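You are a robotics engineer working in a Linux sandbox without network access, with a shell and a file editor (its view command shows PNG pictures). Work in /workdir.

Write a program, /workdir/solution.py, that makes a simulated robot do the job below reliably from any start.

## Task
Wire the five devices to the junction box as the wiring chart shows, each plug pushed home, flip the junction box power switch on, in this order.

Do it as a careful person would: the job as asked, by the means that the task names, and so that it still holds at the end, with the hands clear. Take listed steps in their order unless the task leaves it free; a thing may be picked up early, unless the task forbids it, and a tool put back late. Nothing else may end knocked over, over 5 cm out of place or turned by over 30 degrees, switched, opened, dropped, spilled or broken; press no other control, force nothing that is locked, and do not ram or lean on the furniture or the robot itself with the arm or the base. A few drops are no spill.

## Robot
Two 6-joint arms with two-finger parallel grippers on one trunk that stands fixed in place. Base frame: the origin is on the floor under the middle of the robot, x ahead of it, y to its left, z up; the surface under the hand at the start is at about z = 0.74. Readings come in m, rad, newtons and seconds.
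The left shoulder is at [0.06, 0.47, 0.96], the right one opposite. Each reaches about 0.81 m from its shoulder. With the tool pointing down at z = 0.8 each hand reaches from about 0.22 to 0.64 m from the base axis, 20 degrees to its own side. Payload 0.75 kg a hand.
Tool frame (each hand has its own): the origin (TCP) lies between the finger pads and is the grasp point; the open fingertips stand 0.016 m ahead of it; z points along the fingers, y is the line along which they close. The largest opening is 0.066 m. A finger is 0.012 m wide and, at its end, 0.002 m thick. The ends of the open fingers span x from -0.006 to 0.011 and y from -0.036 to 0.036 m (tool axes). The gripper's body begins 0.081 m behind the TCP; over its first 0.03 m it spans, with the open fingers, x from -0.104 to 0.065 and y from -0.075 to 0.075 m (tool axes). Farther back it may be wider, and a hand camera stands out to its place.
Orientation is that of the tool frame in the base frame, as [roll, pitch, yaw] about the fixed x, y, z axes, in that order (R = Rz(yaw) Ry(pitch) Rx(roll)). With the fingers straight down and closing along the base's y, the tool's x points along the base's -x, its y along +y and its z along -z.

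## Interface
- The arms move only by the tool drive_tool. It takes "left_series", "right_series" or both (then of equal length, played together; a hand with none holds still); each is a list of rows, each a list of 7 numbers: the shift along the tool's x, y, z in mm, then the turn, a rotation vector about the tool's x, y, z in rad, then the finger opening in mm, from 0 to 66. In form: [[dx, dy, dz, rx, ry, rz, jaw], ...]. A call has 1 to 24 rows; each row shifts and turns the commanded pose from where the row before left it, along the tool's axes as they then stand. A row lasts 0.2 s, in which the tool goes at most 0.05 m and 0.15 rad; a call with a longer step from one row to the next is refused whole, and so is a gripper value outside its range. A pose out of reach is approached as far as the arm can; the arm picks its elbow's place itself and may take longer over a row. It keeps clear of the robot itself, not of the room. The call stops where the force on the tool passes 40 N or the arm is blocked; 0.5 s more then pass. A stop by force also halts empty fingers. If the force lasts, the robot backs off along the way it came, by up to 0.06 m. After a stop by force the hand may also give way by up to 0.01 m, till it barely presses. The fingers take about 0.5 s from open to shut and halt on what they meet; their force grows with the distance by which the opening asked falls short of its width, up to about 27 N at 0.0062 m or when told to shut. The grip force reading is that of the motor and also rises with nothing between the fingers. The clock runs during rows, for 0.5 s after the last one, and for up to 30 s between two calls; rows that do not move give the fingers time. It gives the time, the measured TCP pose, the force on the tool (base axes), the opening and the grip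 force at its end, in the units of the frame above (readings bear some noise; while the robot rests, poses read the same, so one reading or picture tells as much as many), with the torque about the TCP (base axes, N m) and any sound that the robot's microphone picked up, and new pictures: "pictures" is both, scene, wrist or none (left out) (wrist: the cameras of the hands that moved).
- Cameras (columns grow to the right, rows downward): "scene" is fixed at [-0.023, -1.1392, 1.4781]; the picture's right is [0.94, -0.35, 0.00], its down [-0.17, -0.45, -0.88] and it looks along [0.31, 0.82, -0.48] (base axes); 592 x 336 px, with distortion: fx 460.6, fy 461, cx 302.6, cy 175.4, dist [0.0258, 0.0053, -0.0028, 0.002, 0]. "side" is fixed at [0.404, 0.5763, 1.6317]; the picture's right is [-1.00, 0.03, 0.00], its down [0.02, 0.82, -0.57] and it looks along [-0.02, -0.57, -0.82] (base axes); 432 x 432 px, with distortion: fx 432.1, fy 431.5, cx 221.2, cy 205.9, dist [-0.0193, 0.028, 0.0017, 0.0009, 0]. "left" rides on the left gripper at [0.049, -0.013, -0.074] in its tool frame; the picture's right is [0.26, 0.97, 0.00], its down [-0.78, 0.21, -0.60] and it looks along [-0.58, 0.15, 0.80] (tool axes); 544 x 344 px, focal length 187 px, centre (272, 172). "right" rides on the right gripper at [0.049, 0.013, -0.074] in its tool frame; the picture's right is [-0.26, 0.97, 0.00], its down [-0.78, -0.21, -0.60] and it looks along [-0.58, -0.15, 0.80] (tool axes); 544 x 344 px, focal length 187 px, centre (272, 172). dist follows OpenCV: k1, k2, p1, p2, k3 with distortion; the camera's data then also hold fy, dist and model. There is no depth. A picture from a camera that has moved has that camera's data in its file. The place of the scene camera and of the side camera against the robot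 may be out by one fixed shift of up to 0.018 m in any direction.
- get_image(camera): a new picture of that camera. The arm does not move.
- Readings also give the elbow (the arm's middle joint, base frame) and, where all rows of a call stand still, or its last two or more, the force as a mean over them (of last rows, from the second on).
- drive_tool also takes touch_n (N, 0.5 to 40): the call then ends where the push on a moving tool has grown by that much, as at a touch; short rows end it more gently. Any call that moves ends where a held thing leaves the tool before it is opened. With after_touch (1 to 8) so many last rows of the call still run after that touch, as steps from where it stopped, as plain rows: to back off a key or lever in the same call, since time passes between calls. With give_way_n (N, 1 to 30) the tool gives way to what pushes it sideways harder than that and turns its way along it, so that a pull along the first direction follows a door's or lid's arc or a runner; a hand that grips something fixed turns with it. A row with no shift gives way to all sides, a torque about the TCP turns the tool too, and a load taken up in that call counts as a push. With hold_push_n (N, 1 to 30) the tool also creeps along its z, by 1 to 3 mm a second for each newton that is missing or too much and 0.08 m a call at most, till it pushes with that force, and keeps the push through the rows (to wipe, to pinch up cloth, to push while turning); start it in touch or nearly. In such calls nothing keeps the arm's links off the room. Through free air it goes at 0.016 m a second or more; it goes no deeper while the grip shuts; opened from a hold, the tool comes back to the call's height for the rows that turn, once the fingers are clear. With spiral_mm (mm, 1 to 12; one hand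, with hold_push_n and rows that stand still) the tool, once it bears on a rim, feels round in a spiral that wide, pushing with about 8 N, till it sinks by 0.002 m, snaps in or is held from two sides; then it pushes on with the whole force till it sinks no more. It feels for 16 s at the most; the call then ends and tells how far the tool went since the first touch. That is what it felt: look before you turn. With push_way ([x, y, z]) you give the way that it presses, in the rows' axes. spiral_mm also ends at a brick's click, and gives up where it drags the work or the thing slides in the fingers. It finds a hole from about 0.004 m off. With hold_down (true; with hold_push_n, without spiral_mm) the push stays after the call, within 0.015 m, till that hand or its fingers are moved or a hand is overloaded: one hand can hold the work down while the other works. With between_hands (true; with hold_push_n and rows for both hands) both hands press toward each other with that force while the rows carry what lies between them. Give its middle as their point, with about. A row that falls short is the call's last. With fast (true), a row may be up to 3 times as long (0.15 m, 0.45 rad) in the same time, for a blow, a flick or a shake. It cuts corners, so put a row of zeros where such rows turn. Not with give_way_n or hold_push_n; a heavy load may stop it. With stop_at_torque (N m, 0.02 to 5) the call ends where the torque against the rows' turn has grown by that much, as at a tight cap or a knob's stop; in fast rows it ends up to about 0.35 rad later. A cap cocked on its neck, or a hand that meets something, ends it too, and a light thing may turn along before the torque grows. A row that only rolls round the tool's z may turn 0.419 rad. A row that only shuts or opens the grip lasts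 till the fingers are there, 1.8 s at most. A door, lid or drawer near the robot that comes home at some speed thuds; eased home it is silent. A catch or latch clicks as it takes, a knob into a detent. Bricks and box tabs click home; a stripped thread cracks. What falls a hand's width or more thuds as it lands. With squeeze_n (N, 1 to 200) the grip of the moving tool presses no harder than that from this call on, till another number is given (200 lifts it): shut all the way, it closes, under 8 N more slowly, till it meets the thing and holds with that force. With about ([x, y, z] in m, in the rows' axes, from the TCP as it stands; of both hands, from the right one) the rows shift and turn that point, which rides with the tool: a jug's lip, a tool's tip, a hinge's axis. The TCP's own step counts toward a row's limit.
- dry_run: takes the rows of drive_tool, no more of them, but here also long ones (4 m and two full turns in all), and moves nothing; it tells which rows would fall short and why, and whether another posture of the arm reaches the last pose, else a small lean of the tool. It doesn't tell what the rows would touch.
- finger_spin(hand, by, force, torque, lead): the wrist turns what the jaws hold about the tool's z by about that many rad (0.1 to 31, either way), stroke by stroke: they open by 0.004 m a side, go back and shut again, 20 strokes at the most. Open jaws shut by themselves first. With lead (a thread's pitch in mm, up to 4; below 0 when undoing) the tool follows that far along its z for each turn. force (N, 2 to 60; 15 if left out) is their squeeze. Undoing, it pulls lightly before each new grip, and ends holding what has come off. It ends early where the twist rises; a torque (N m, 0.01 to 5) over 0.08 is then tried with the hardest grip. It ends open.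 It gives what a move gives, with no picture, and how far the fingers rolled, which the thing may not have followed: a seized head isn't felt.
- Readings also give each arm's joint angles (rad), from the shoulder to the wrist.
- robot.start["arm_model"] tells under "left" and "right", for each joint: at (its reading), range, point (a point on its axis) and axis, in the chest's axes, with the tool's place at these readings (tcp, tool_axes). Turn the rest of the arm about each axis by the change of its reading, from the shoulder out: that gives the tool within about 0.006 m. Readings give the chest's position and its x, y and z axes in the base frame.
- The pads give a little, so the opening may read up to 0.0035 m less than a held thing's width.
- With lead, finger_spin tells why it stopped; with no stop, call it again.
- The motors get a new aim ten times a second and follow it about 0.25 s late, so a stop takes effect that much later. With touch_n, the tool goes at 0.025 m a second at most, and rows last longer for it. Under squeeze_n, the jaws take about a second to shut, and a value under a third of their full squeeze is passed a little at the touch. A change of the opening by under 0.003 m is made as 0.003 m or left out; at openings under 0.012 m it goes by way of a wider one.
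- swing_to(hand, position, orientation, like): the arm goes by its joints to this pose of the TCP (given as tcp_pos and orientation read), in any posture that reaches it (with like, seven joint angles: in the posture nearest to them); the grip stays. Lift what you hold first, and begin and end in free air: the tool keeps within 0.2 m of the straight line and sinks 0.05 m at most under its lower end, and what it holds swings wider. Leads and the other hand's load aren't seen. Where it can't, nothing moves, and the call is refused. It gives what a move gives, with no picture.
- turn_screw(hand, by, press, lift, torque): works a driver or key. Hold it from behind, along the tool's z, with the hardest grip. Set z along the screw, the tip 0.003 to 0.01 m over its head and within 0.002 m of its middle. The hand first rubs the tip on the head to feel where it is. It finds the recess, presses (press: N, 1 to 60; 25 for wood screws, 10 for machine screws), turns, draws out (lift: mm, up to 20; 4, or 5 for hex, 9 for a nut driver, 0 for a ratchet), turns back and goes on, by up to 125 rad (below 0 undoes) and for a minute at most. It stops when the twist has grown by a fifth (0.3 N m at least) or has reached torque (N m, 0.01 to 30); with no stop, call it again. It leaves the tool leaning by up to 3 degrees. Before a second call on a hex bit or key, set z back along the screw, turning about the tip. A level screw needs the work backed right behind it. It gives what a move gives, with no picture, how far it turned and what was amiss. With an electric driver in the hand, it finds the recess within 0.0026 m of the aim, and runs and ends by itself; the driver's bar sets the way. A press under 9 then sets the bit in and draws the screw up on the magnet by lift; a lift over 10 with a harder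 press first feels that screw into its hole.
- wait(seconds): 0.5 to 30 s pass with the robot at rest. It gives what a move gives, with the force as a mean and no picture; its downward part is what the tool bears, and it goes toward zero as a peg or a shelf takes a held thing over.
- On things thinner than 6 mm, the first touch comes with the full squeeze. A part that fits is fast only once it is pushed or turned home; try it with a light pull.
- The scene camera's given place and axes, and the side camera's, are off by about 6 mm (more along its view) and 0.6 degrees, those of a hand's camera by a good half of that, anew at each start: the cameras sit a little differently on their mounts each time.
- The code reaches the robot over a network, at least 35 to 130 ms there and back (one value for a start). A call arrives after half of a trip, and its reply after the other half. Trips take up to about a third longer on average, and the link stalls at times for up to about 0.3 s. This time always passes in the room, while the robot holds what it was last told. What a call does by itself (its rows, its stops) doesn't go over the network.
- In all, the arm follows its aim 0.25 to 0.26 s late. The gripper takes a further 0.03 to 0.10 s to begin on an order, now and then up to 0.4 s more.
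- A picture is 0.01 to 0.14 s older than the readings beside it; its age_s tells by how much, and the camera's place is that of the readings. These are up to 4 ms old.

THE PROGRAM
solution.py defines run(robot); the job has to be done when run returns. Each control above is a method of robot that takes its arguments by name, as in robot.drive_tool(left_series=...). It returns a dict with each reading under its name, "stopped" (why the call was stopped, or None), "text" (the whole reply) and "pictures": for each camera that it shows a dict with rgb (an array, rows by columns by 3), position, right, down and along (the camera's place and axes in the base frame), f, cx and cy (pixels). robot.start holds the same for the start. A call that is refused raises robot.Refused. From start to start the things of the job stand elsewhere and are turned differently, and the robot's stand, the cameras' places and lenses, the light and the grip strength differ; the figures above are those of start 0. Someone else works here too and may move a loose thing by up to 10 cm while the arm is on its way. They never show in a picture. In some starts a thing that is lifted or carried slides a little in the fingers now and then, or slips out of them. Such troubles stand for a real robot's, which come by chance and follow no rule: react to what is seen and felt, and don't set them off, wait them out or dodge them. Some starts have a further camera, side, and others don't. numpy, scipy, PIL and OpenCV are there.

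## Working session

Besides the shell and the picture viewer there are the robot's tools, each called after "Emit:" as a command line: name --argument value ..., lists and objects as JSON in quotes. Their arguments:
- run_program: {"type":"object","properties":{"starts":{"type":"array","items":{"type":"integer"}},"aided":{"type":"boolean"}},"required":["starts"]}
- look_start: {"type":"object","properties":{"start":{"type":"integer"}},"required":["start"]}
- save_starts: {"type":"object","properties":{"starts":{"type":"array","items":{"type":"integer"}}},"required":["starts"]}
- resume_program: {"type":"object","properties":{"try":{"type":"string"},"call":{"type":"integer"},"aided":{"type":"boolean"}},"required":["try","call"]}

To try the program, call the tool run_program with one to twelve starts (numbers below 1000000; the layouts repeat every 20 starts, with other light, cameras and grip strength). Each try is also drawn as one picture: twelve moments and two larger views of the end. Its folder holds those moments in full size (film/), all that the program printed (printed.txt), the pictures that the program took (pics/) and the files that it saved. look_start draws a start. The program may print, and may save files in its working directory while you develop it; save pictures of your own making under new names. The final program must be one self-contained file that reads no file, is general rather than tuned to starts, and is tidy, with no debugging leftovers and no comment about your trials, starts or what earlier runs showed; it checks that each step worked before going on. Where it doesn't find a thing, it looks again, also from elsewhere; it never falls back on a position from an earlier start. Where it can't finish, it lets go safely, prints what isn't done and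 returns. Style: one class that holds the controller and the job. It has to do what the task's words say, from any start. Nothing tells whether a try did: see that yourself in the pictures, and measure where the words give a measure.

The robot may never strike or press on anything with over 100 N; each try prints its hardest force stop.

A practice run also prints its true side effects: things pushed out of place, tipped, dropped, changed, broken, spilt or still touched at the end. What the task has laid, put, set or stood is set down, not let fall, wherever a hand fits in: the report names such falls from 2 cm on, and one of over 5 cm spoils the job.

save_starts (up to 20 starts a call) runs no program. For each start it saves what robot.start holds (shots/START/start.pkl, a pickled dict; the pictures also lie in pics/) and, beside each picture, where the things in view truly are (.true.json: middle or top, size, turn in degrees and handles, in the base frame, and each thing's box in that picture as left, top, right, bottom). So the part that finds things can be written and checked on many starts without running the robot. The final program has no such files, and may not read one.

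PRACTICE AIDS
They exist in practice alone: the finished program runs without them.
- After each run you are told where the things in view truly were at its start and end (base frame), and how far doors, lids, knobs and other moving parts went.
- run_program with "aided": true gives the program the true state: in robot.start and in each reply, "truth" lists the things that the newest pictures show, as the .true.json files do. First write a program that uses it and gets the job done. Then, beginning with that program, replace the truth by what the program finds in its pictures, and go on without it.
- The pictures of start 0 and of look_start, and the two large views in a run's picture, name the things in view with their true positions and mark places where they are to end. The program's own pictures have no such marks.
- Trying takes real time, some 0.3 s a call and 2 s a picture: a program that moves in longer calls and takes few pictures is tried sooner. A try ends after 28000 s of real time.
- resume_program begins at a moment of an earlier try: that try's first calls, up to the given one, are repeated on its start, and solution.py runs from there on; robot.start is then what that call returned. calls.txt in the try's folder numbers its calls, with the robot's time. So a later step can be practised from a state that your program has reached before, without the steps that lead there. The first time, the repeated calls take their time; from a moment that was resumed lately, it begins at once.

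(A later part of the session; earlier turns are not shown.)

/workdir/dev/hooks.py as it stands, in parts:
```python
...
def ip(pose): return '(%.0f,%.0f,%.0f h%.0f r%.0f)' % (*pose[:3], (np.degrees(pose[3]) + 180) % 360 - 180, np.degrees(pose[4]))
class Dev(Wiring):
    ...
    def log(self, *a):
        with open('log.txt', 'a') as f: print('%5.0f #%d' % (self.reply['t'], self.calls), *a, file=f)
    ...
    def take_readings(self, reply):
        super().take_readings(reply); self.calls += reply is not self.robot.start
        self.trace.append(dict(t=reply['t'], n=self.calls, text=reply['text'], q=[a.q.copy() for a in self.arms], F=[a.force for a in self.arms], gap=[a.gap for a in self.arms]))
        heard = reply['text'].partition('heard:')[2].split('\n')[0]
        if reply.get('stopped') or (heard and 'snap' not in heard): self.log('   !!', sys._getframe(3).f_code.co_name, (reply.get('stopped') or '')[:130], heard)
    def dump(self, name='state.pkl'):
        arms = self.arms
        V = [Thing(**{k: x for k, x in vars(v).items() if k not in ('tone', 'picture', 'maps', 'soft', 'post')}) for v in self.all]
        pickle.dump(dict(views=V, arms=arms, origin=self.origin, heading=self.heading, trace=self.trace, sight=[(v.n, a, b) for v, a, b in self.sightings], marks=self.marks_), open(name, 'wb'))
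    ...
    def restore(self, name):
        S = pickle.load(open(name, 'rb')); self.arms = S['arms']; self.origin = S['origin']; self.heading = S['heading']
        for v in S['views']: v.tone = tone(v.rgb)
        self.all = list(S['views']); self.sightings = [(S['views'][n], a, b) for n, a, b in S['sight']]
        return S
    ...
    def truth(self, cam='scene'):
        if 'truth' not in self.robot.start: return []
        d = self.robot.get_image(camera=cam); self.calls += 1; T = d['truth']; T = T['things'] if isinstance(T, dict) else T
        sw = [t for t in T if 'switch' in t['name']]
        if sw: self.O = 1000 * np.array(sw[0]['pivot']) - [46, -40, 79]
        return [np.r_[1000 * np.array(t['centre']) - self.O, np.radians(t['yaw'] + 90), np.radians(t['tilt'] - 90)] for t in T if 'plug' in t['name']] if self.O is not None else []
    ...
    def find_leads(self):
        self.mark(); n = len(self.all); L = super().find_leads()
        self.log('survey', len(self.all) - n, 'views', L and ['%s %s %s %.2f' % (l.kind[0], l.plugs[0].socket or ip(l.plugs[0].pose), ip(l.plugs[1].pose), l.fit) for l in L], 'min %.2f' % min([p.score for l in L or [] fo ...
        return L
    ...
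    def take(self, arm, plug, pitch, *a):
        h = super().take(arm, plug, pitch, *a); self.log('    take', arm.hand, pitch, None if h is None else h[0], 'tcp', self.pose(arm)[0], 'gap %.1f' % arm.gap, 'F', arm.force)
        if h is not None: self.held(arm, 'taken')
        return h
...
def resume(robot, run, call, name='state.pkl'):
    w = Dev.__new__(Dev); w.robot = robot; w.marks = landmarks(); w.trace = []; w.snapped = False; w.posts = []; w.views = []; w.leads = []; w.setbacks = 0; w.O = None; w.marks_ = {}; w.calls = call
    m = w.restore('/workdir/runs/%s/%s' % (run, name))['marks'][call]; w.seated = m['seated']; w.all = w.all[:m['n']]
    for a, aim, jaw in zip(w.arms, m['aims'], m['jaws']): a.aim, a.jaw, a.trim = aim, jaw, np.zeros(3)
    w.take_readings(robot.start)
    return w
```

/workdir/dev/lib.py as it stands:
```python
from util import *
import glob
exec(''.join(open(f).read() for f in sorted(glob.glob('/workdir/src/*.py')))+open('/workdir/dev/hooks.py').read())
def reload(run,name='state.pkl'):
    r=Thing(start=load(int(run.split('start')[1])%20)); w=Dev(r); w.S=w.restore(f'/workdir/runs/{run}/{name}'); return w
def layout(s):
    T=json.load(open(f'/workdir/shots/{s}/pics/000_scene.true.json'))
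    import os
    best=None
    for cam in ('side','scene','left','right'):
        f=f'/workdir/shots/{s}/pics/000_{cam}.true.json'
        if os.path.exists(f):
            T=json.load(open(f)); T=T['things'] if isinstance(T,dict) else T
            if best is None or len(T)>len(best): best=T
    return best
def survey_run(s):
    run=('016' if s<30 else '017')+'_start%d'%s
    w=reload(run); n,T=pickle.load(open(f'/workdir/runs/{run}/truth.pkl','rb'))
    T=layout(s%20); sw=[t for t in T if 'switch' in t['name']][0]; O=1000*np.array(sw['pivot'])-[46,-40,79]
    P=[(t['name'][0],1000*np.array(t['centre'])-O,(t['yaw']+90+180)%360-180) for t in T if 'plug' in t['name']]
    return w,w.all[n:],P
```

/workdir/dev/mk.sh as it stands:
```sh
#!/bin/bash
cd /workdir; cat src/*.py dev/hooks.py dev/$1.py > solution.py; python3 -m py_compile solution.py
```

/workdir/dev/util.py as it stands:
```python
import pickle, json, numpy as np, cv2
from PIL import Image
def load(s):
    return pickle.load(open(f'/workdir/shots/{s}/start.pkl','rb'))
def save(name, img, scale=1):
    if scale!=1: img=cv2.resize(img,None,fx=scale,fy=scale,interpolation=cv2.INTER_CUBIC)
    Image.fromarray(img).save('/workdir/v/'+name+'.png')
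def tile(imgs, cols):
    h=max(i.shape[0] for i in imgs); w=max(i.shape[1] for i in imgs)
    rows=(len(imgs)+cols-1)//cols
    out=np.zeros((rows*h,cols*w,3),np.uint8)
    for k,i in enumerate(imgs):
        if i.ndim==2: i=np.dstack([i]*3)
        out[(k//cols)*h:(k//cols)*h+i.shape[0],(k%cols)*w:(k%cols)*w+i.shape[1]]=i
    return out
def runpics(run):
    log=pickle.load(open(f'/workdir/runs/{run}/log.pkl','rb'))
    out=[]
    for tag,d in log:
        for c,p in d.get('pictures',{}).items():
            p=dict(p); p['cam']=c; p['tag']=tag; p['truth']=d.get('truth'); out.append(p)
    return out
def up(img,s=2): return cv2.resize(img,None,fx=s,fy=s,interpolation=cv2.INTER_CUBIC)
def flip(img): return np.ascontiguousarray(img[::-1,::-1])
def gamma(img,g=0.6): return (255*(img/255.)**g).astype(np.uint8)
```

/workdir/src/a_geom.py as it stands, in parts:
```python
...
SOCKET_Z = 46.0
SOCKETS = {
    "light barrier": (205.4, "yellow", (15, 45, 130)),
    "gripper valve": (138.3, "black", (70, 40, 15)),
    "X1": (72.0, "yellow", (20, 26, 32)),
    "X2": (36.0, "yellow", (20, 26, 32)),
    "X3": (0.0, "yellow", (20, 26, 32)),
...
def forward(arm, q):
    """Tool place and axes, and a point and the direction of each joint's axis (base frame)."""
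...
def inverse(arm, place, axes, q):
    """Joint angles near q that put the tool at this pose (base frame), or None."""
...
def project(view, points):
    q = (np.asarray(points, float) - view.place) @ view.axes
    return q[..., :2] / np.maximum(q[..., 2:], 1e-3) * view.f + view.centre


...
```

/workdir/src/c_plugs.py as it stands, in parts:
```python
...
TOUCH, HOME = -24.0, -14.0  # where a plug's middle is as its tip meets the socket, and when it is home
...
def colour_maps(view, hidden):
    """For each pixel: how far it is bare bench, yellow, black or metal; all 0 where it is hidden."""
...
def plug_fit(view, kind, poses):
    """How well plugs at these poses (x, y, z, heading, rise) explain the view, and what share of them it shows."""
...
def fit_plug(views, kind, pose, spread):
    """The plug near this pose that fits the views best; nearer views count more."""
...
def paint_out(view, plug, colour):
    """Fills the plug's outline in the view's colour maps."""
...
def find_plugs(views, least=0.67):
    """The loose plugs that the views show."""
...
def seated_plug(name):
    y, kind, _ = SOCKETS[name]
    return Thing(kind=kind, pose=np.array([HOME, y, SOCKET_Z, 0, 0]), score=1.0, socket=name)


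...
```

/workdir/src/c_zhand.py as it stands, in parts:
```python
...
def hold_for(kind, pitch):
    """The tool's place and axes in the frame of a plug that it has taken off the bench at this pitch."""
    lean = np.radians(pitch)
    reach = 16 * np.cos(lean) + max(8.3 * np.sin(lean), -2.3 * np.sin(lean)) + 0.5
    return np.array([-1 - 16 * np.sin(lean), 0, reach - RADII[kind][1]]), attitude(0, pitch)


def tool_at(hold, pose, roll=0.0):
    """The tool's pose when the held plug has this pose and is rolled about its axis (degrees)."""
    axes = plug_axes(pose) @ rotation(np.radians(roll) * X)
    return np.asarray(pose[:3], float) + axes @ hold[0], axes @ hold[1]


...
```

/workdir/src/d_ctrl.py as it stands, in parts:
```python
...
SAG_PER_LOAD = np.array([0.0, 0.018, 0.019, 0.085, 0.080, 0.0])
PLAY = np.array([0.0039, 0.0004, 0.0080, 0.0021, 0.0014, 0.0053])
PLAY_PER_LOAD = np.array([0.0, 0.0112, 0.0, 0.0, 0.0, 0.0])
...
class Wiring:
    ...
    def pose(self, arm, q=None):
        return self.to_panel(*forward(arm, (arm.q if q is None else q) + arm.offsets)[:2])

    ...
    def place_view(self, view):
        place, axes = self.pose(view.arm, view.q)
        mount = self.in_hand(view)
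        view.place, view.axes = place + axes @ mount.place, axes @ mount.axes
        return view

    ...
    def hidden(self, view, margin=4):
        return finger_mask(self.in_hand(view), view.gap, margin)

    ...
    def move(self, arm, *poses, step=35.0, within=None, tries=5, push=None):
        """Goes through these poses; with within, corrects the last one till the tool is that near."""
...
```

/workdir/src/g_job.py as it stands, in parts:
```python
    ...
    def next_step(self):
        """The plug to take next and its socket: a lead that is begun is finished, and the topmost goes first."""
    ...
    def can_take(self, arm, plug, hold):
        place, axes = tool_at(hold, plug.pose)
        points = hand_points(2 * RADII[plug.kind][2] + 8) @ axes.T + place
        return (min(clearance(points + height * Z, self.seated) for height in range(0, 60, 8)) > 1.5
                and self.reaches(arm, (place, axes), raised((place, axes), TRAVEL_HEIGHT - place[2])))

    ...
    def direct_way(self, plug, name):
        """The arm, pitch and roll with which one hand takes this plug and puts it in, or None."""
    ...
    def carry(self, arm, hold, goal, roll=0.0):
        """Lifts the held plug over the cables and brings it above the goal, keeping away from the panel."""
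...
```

View /workdir/v/q1.png

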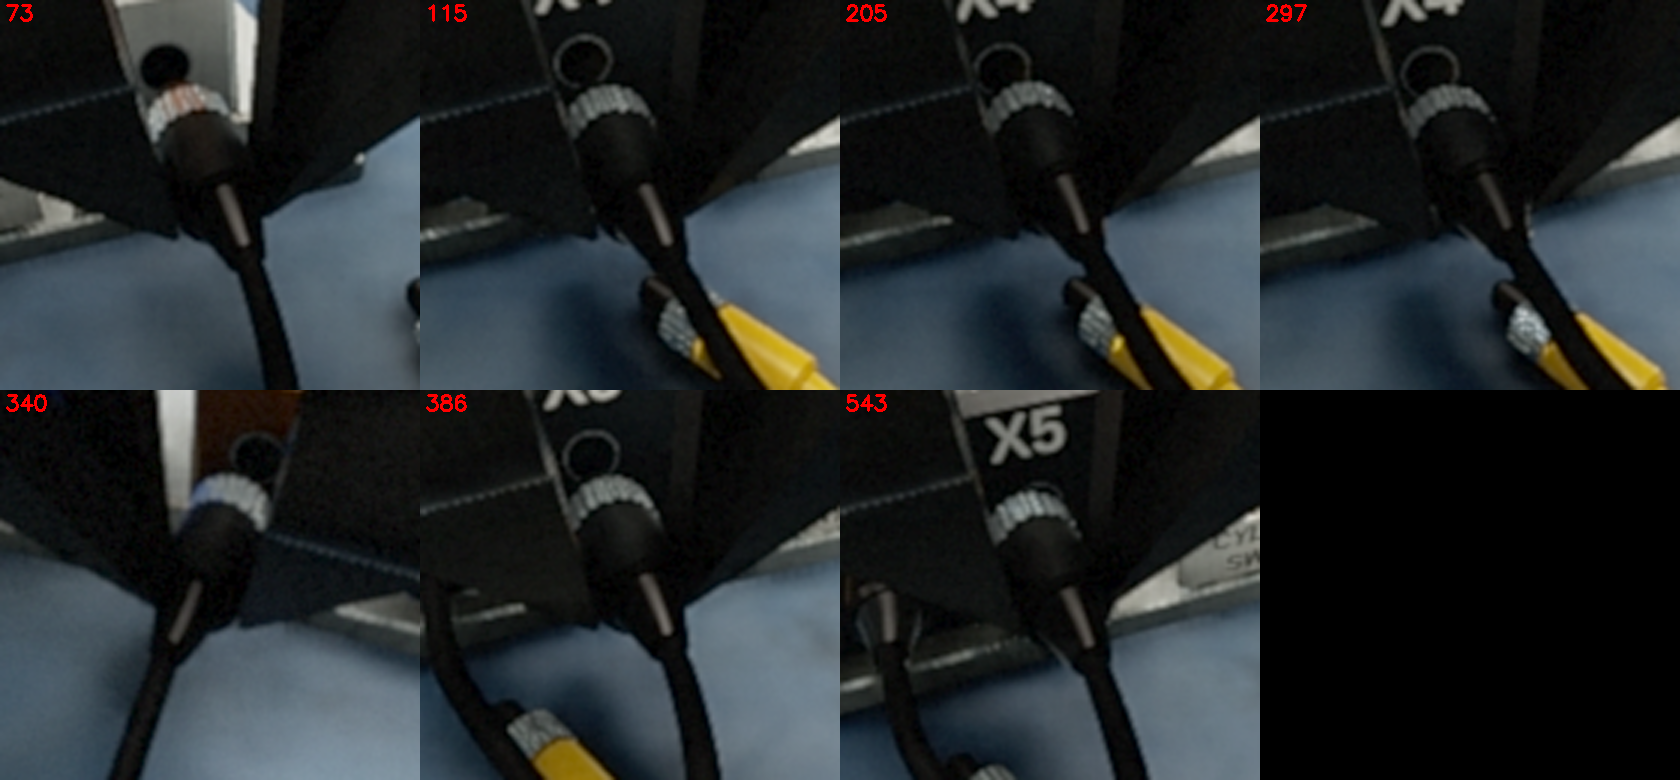

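```bash
cd /workdir/dev && python3 - <<'E'
import re
s=open('hooks.py').read()
s=s.replace("gap=[a.gap for a in self.arms]))","gap=[a.gap for a in self.arms], aims=[getattr(a,'aim',None) for a in self.arms], jaws=[a.jaw for a in self.arms], seated=set(self.seated), nv=len(self.all)))")
s=s.replace("m = w.restore('/workdir/runs/%s/%s' % (run, name))['marks'][call]; w.seated = m['seated']; w.all = w.all[:m['n']]",
"S = w.restore('/workdir/runs/%s/%s' % (run, name)); m = S['marks'].get(call) or [dict(t, n=t['nv']) for t in S['trace'] if t['n'] == call][0]; w.seated = m['seated']; w.all = w.all[:m['n']]")
open('hooks.py','w').write(s)
E
cat > e16.py <<'E'
def run(robot):
    w = resume(robot, '018_start20', CALL)
    try:
        w.find_leads(); plug, name = w.next_step(); arm, pitch, roll = w.direct_way(plug, name)
        hold = w.take(arm, plug, pitch); y0 = SOCKETS[name][0]
        before = (TOUCH - 14, y0, SOCKET_Z, 0, 0)
        w.carry(arm, hold, before, roll); w.move(arm, tool_at(hold, before, roll), step=10)
        def at(d, o): return tool_at(hold, (TOUCH + d, y0 + o[0], SOCKET_Z + o[1], 0, 0), roll)
        for o in itertools.product((-3, -1.5, 0, 1.5, 3), (-3, -1.5, 0, 1.5, 3)):
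            arm.trim = np.zeros(3)
            w.move(arm, at(-6, (0, 0)), step=6, push=-5 * X)
            w.move(arm, at(-5, o), step=6, within=0.7, tries=4); p0 = w.pose(arm)[0] - at(0, (0, 0))[0]
            w.move(arm, at(1, o), step=5); p1 = w.pose(arm)[0] - at(0, (0, 0))[0]
            w.move(arm, at(3, o), step=5, push=6 * X); p2 = w.pose(arm)[0] - at(0, (0, 0))[0]
            T = w.truth(); q = min(T, key=lambda q: np.linalg.norm(q[:3] - w.pose(arm)[0]))
            w.log(o, p0, p1, p2, 'true', q[:3] - (TOUCH, y0, SOCKET_Z), np.degrees(q[3:]))
    except Exception: w.log(traceback.format_exc())
    w.dump()
CALL = 71
E
python3 -c "
from lib import *
print(sorted(reload('018_start20').S['marks']))"; ./mk.sh e16
```

```text
[34, 71, 153, 235, 271, 310, 415, 439, 493, 507, 521, 535, 549]
```

Emit:
resume_program --try "018_start20" --call 71 --aided true

```text
start 20: the program ran to its end; ended at 277 s after 205 calls; force stops 0; side effects: fw lead1 a is still touched; picture: runs/019_start20/film.png
truly, at the start (base frame, m): yellow lead middle [0.315, 0.275, 0.743]; yellow plug middle [0.381, 0.366, 0.747], turned -67.0 degrees; yellow plug middle [0.426, 0.26, 0.747], turned -67.0 degrees; black lead middle [0.304, -0.065, 0.745]; black plug middle [0.415, -0.05, 0.748], turned -113.0 degrees; black plug middle [0.375, -0.151, 0.748], turned -110.0 degrees; yellow lead middle [0.304, -0.424, 0.743]; yellow plug middle [0.399, -0.363, 0.747], turned -88.0 degrees; yellow plug middle [0.402, -0.479, 0.747], turned -88.0 degrees; black lead middle [0.239, 0.057, 0.744]; black plug middle [0.348, 0.089, 0.748], turned -106.0 degrees; black plug middle [0.317, -0.026, 0.749], turned -105.0 degrees; yellow lead middle [0.297, -0.05,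 0.743]; yellow plug middle [0.382, 0.02, 0.747], turned -83.0 degrees; yellow plug middle [0.404, -0.095, 0.747], turned -84.0 degrees; junction box power switch middle [0.516, -0.09, 0.819], turned to -7.0 degrees (shut -7.0, open 7.0)
truly, at the end (base frame, m): yellow lead middle [0.315, 0.275, 0.743]; yellow plug middle [0.381, 0.366, 0.747], turned -67.0 degrees; yellow plug middle [0.426, 0.26, 0.747], turned -67.0 degrees; black lead middle [0.378, -0.201, 0.762]; black plug middle [0.446, -0.083, 0.787], turned -90.0 degrees; black plug middle [0.456, -0.32, 0.786], turned -91.0 degrees; yellow lead middle [0.304, -0.424, 0.743]; yellow plug middle [0.399, -0.363, 0.747], turned -88.0 degrees; yellow plug middle [0.402, -0.479, 0.747], turned -88.0 degrees; black lead middle [0.285, -0.039, 0.747]; black plug middle [0.351, 0.083, 0.748], turned -56.0 degrees; black plug middle [0.391, -0.135, 0.751], turned -109.0 degrees; yellow lead middle [0.31, -0.083, 0.743]; yellow plug middle [0.381, 0.018, 0.747], turned -59.0 degrees; yellow plug middle [0.415, -0.102, 0.747], turned -66.0 degrees; junction box power switch middle [0.516, -0.09, 0.819], turned to -7.0 degrees (shut -7.0, open 7.0)
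truly, parts that move: junction box power switch turns from -7 (shut) to 7 (open) degrees: -7 at the start, -7 to -7 on the way, -7 at the end
```

```bash
cd /workdir && cut -c1-200 $(ls -d runs/* | tail -1)/log.txt
```

```text
   96 #84 survey 6 views ['y (-61,-52,8 h38 r-1) (-89,67,7 h31 r-1) 0.71', 'y (-68,-428,7 h1 r-1) (-70,-313,7 h1 r-0) 0.74', 'y (-91,416,7 h24 r-1) (-45,310,7 h22 r-1) 0.66', 'b signal lamp (-82,-24,9
  114 #93     take right 20 [-6.7  0.  10.2] tcp [-88.7 -26.6  18.6] gap 15.2 F [-3.2 -2.8  7.4]
  114 #94     taken (-83,-21,8 h38 r0) in hand [-3.8  1.  12.6] gap 15.2
  126 #104 (-3, -3) [-5.1 -4.3 -3.4] [-0.8 -1.7 -2.3] [-0.5 -1.4 -2.5] true [ 0. -1. -3.] [1. 0.]
  132 #111 (-3, -1.5) [-4.7 -2.7 -1.4] [-0.7 -2.3 -2.4] [-0.5 -2.  -2.5] true [ 0. -2. -3.] [1. 0.]
  139 #119 (-3, 0) [-5.1 -3.3 -0.4] [-0.8 -3.8 -0.8] [-0.7 -3.4 -1.2] true [ 0. -3. -1.] [0. 0.]
  144 #125 (-3, 1.5) [-5.4 -2.8  1.2] [-0.6 -2.1  1. ] [ 2.3 -0.7  0.8] true [ 3. -1.  0.] [ 2. -1.]
  151 #133 (-3, 3) [-5.4 -2.8  2.7] [-0.8 -2.4  2.7] [-0.5 -2.1  2.5] true [ 0. -2.  2.] [ 1. -1.]
  155 #138 (-1.5, -3) [-4.8 -1.3 -2.6] [-1.2 -1.1 -4.7] [-0.6 -0.7 -4.8] true [ 0. -1. -5.] [ 1. -1.]
  160 #144 (-1.5, -1.5) [-4.6 -1.8 -1.5] [-0.7 -0.5 -2.4] [-0.5 -0.3 -2.6] true [ 0.  0. -3.] [ 1. -1.]
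  166 #151 (-1.5, 0) [-5.1 -1.5 -0.7] [-0.2 -0.8 -0.4] [ 3.  -0.6 -0.7] true [ 4.  0. -1.] [1. 1.]
  174 #159 (-1.5, 1.5) [-5.3 -1.4  1.1] [-0.4 -2.   0.6] [ 2.7 -0.5  0.5] true [3. 0. 0.] [1. 0.]
  179 #165 (-1.5, 3) [-5.3 -1.6  2.7] [-0.5 -1.9  3.3] [-0.4 -1.6  3.2] true [ 0. -2.  3.] [1. 0.]
  186 #173 (0, -3) [-5.4 -1.4 -3.4] [-0.4  3.5 -2.5] [-0.2  3.9 -2.5] true [ 0.  4. -3.] [0. 0.]
  193 #181 (0, -1.5) [-4.8 -0.3 -1.4] [-0.6 -1.2 -2.9] [-0.  -0.7 -3.2] true [ 0. -1. -4.] [0. 0.]
  198 #187 (0, 0) [-5.3  0.3  0.3] [-0.6  0.7 -0.6] [ 2.5  0.3 -0.4] true [ 3.  0. -1.] [0. 1.]
  205 #195 (0, 1.5) [-5.3 -1.7  0.1] [-0.6  1.7  2.2] [-0.2  1.9  2. ] true [0. 2. 2.] [0. 1.]
  212 #202 (0, 3) [-5.   0.3  3. ] [-0.6 -0.4  2.5] [-0.2 -0.2  2.4] true [0. 0. 2.] [0. 1.]
  219 #210 (1.5, -3) [-5.8  0.5 -3.3] [-0.6  3.7 -2.5] [-0.3  3.9 -2.7] true [ 0.  4. -3.] [0. 1.]
  225 #217 (1.5, -1.5) [-4.9  1.6 -1.4] [-0.6  2.  -3.2] [-0.5  2.2 -3.3] true [ 0.  2. -3.] [0. 1.]
  232 #225 (1.5, 0) [-5.7  0.9 -0.5] [-0.6  2.4  1.1] [ 3.7  0.6 -0.3] true [ 4.  0. -1.] [-1.  1.]
  239 #233 (1.5, 1.5) [-4.8  2.2  3.4] [0.9 0.3 0.4] [3.4 0.5 0.7] true [4. 0. 0.] [-1.  0.]
  246 #241 (1.5, 3) [-5.2  2.1  3.5] [-0.5  3.6  1.9] [-0.3  3.7  1.9] true [0. 4. 1.] [ 0. -1.]
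  253 #249 (3, -3) [-6.   0.7 -4.1] [-0.5  7.3 -1.2] [-0.2  7.5 -1.3] true [ 0.  7. -1.] [0. 0.]
  260 #257 (3, -1.5) [-4.7  2.8 -1.6] [-0.2  3.2 -1.4] [-0.   3.7 -1.5] true [ 0.  4. -2.] [0. 0.]
  265 #263 (3, 0) [-5.1  3.5  0.2] [-0.4  3.5 -1.4] [-0.2  4.1 -1.6] true [ 0.  4. -2.] [0. 0.]
  272 #271 (3, 1.5) [-4.7  2.8  1.9] [-0.3  2.8  0.5] [0.  3.1 0.7] true [0. 3. 0.] [ 0. -1.]
  276 #276 (3, 3) [-4.6  2.7  2.6] [-0.3  2.7  1.3] [0.  3.2 1. ] true [0. 3. 1.] [0. 0.]
```

```bash
cd /workdir/dev && cat > q2.py <<'E'
from lib import *
w=reload(sys.argv[1]); a=w.arms[1]; T=w.S['trace']; np.set_printoptions(precision=1,suppress=True,linewidth=200,floatmode='fixed',sign=' ')
def loadv(arm,q):
    place, tool, points, axes = forward(arm, q); load=np.zeros(6)
    for point, mass, count in ((points[2], 0.5, 2), (points[4], 1.0, 3), (points[4] + 100 * tool[:, 2], 1.0, 6)):
        load[:count] += mass * (np.cross(point - points[:count], -Z) * axes[:count]).sum(1) / 1000
    return load
for p,t in zip(T,T[1:]):
    if int(sys.argv[2])<=t['n']<=int(sys.argv[3]):
        q=t['q'][1]; qa=inverse(a,*t['aims'][1],q); L=loadv(a,q)
        print(t['n'],'dq',1000*(q-p['q'][1]),'lag',1000*(qa-q+SAG_PER_LOAD*L))
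print(1000*(PLAY+PLAY_PER_LOAD*np.abs(L)))
E
python3 q2.py 019_start20 166 196
```

```text
166 dq [40.5 -0.7 21.1 -5.4 -8.1 39.3] lag [-2.1 -9.9  8.2  3.4 -2.2 -3.0]
167 dq [-30.6   9.3  -7.7  -6.4 -10.0 -14.2] lag [-3.7 10.3 -7.5 -3.3 -0.7  1.4]
168 dq [ 0.2 -0.8 -0.1 -2.1  8.4  6.3] lag [  1.2 -15.8   4.8  -0.5  -4.7   4.8]
169 dq [-0.2 -0.2 -0.4  0.2  0.5 -0.4] lag [  1.1 -13.9   1.0   4.3  -4.1   1.9]
170 dq [-0.4 -1.2  1.3  1.3 -1.9 -1.3] lag [  3.0 -10.9  -3.6   3.7   1.1   5.5]
171 dq [ -3.9  19.1 -43.0  18.0  22.1 -26.6] lag [-6.6  8.9 -2.9 -8.0 -9.2  5.5]
172 dq [ 0.0  0.9 -1.8  0.7  0.2  0.4] lag [-36.9 -17.0   2.1 -24.7 -13.5  10.5]
174 dq [ 28.6 -23.6  52.1  -4.4 -21.5  26.7] lag [  4.1 -15.1   7.9  -4.0  -0.1   6.1]
175 dq [-23.3  -0.9  -9.7 -11.6  -3.8  -3.5] lag [-4.8  5.4 -6.1 -4.1 -1.7  2.9]
176 dq [-1.9  3.1  2.8 -4.4 -4.0  2.5] lag [-3.8 11.1  9.9 -0.3  0.1  6.3]
177 dq [ 0.7 -1.5  0.2 -0.4  4.3  3.6] lag [  4.1 -14.7  -6.2   4.6  -0.9   3.1]
178 dq [ 0.2 -0.2 -1.5  1.3  0.6 -2.1] lag [ 2.3 -6.6 -6.6  3.5 -2.6 -5.2]
179 dq [ -9.3   8.9 -12.7   9.2   1.5 -15.9] lag [ -3.4  13.9 -15.2   0.0   5.4  -5.0]
180 dq [ -0.4   5.2  -9.9   4.4   9.1 -11.0] lag [-33.4   9.8 -18.1 -18.2  -6.0   0.8]
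182 dq [ 35.8 -16.5  31.4  -1.9  -7.2  23.4] lag [  2.4 -13.1   7.3  -0.5  -0.6   9.1]
183 dq [-24.3  -0.7  -8.5  -7.5  -1.0   1.8] lag [-5.5 -0.1 -8.2 -3.5 -1.6  1.7]
184 dq [-0.7  0.3 -1.6 -1.2  1.4 -4.0] lag [-6.1  3.5 -1.7 -2.0 -3.4 -2.1]
185 dq [ -7.5  10.6 -17.8   6.0   3.7 -12.8] lag [ -8.0  13.5 -11.0   1.9   2.4  -6.3]
186 dq [ -4.4   5.9 -12.4   0.8   7.9 -12.8] lag [-34.1   8.8 -11.5 -10.8  -7.6   1.3]
188 dq [ 37.1 -17.5  40.5   4.2 -11.7  28.1] lag [  2.2 -11.6   7.1  -2.9  -1.0   8.9]
189 dq [-27.9  -2.0  -6.6  -6.6  -0.7  -4.1] lag [ -2.1  -7.7 -10.9  -5.7   2.3   1.3]
190 dq [ 0.7 -1.1 -4.6 -1.2  4.9  1.2] lag [ 5.5  3.9 -9.4 -3.8  0.7  6.9]
191 dq [-0.6  4.1  1.4 -4.3 -3.6  5.5] lag [ 6.6 11.6  5.7 -0.0  0.2  2.6]
192 dq [ 0.9 -0.7  1.1  0.6  5.2 -1.3] lag [  7.0 -14.4  -1.5   3.8  -0.6  -6.0]
193 dq [ -4.3  11.0 -30.0  10.4  13.4 -24.8] lag [-5.0 12.6 -9.6 -0.1 -1.9  2.6]
194 dq [-0.3  1.8 -3.4  1.0  2.6  1.6] lag [-35.1  11.7  -4.3 -17.2  -9.7   6.4]
196 dq [ 30.4  -8.3  38.1  -5.8 -21.3  23.1] lag [  3.1 -16.4  11.0   3.0  -1.7   7.6]
[  3.9  12.9   8.0   2.1   1.4   5.3]
```

```bash
cd /workdir/dev && cat > q3.py <<'E'
from lib import *
# usage: run t0 t1 [tags]  -> tile of views
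w=reload(sys.argv[1]); t0,t1=map(float,sys.argv[2:4]); tags=sys.argv[4].split(',') if len(sys.argv)>4 else None
V=[v for v in w.all if t0<=v.t<=t1 and (not tags or v.tag in tags)]; ims=[]
s=1.5 if len(V)<=4 else 1
for v in V:
    im=flip(up(gamma(v.rgb,0.7),s)); cv2.putText(im,'%d %s %.0f'%(v.n,v.tag,v.t),(5,20),0,0.6,(255,0,0),2); ims.append(im)
save('q',tile(ims,2 if len(V)<=4 else 3))
E
python3 q3.py 018_start20 488 615 take
```

```text
(no output)
```

View /workdir/v/q.png

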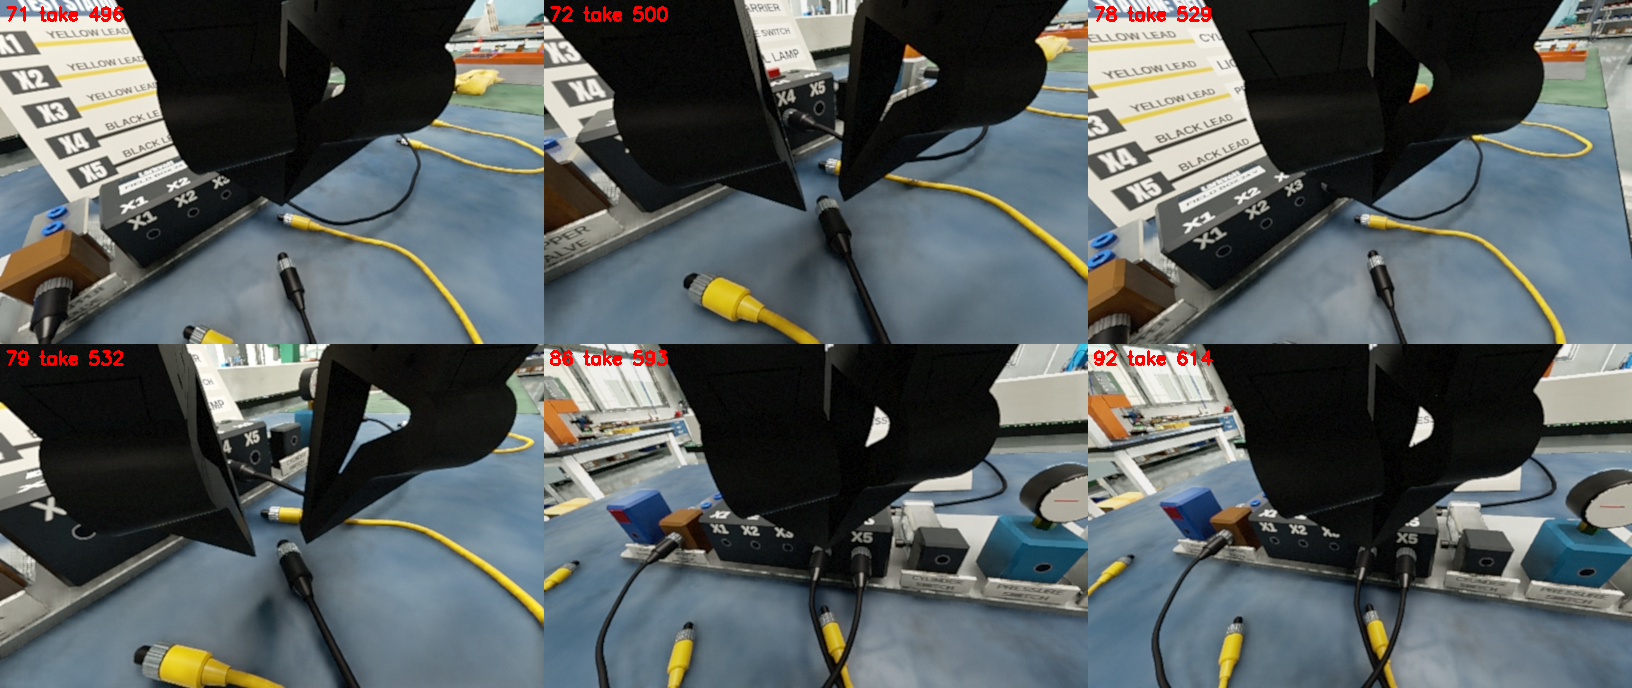

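```bash
cd /workdir/dev && cat > q4.py <<'E'
from lib import *
w=reload(sys.argv[1]); ims=[]
def prep(w,v):
    w.place_view(v); v.maps=colour_maps(v,w.hidden(v))
    for name in v.seated: paint_out(v,seated_plug(name),(0,0,0,0))
    v.soft=cv2.GaussianBlur(v.maps,(0,0),0.6); return v
kind=sys.argv[2]; pose=np.array(eval(sys.argv[3]),float); pose[3]=np.radians(pose[3])
for n in map(int,sys.argv[4:]):
    v=prep(w,w.all[n]); p=fit_plug([v],kind,pose,(2,2,2,.06,.05)); w.seated=v.seated
    print(n,ip(p.pose),'%.2f'%p.score,plug_fit(v,kind,pose[None]),[(ip(q.pose),round(q.score,2)) for q in find_plugs([v],0.6)],[w.can_take(v.arm,p,hold_for(kind,a)) for a in (20,27,34)])
    c=project(v,pose[:3]).round().astype(int); sl=np.s_[max(c[1]-60,0):c[1]+60,max(c[0]-60,0):c[0]+60]
    ims+=[flip(up(gamma(v.rgb[sl],.7),3)),flip(up((v.maps[sl]@np.array([(60,90,160),(255,220,0),(0,0,0),(255,255,255)])+(1-v.maps[sl].sum(-1,keepdims=True))*np.array([200,0,0])).clip(0,255).astype(np.uint8),3))]
save('q',tile(ims,4))
E
python3 q4.py 018_start20 yellow "(-55,-52,7,27,0)" 86 92; python3 q4.py 018_start20 black "(-95,-2,8,-25,0)" 71 72 >/dev/null;  python3 q4.py 018_start20 yellow "(-55,-52,7,27,0)" 86 92 >/dev/null
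```

```text
86 (-55,-51,7 h26 r-7) 0.86 (array([0.8]), array([1.])) [('(-89,67,7 h32 r-3)', 0.88), ('(-55,-51,7 h26 r-8)', 0.86), ('(-23,-29,8 h12 r-1)', 0.64), ('(-9,-61,8 h-80 r0)', 0.61)] [np.False_, True, True]
92 (-55,-51,7 h27 r-6) 0.85 (array([0.8]), array([1.])) [('(-90,67,7 h33 r-2)', 0.88), ('(-55,-51,7 h27 r-6)', 0.85), ('(-11,-17,8 h-91 r-0)', 0.63), ('(-35,-61,49 h-74 r-16)', 0.6), ('(-22,-29,8 h11 r1)', 0.6)] [np.False_, True, True]
```

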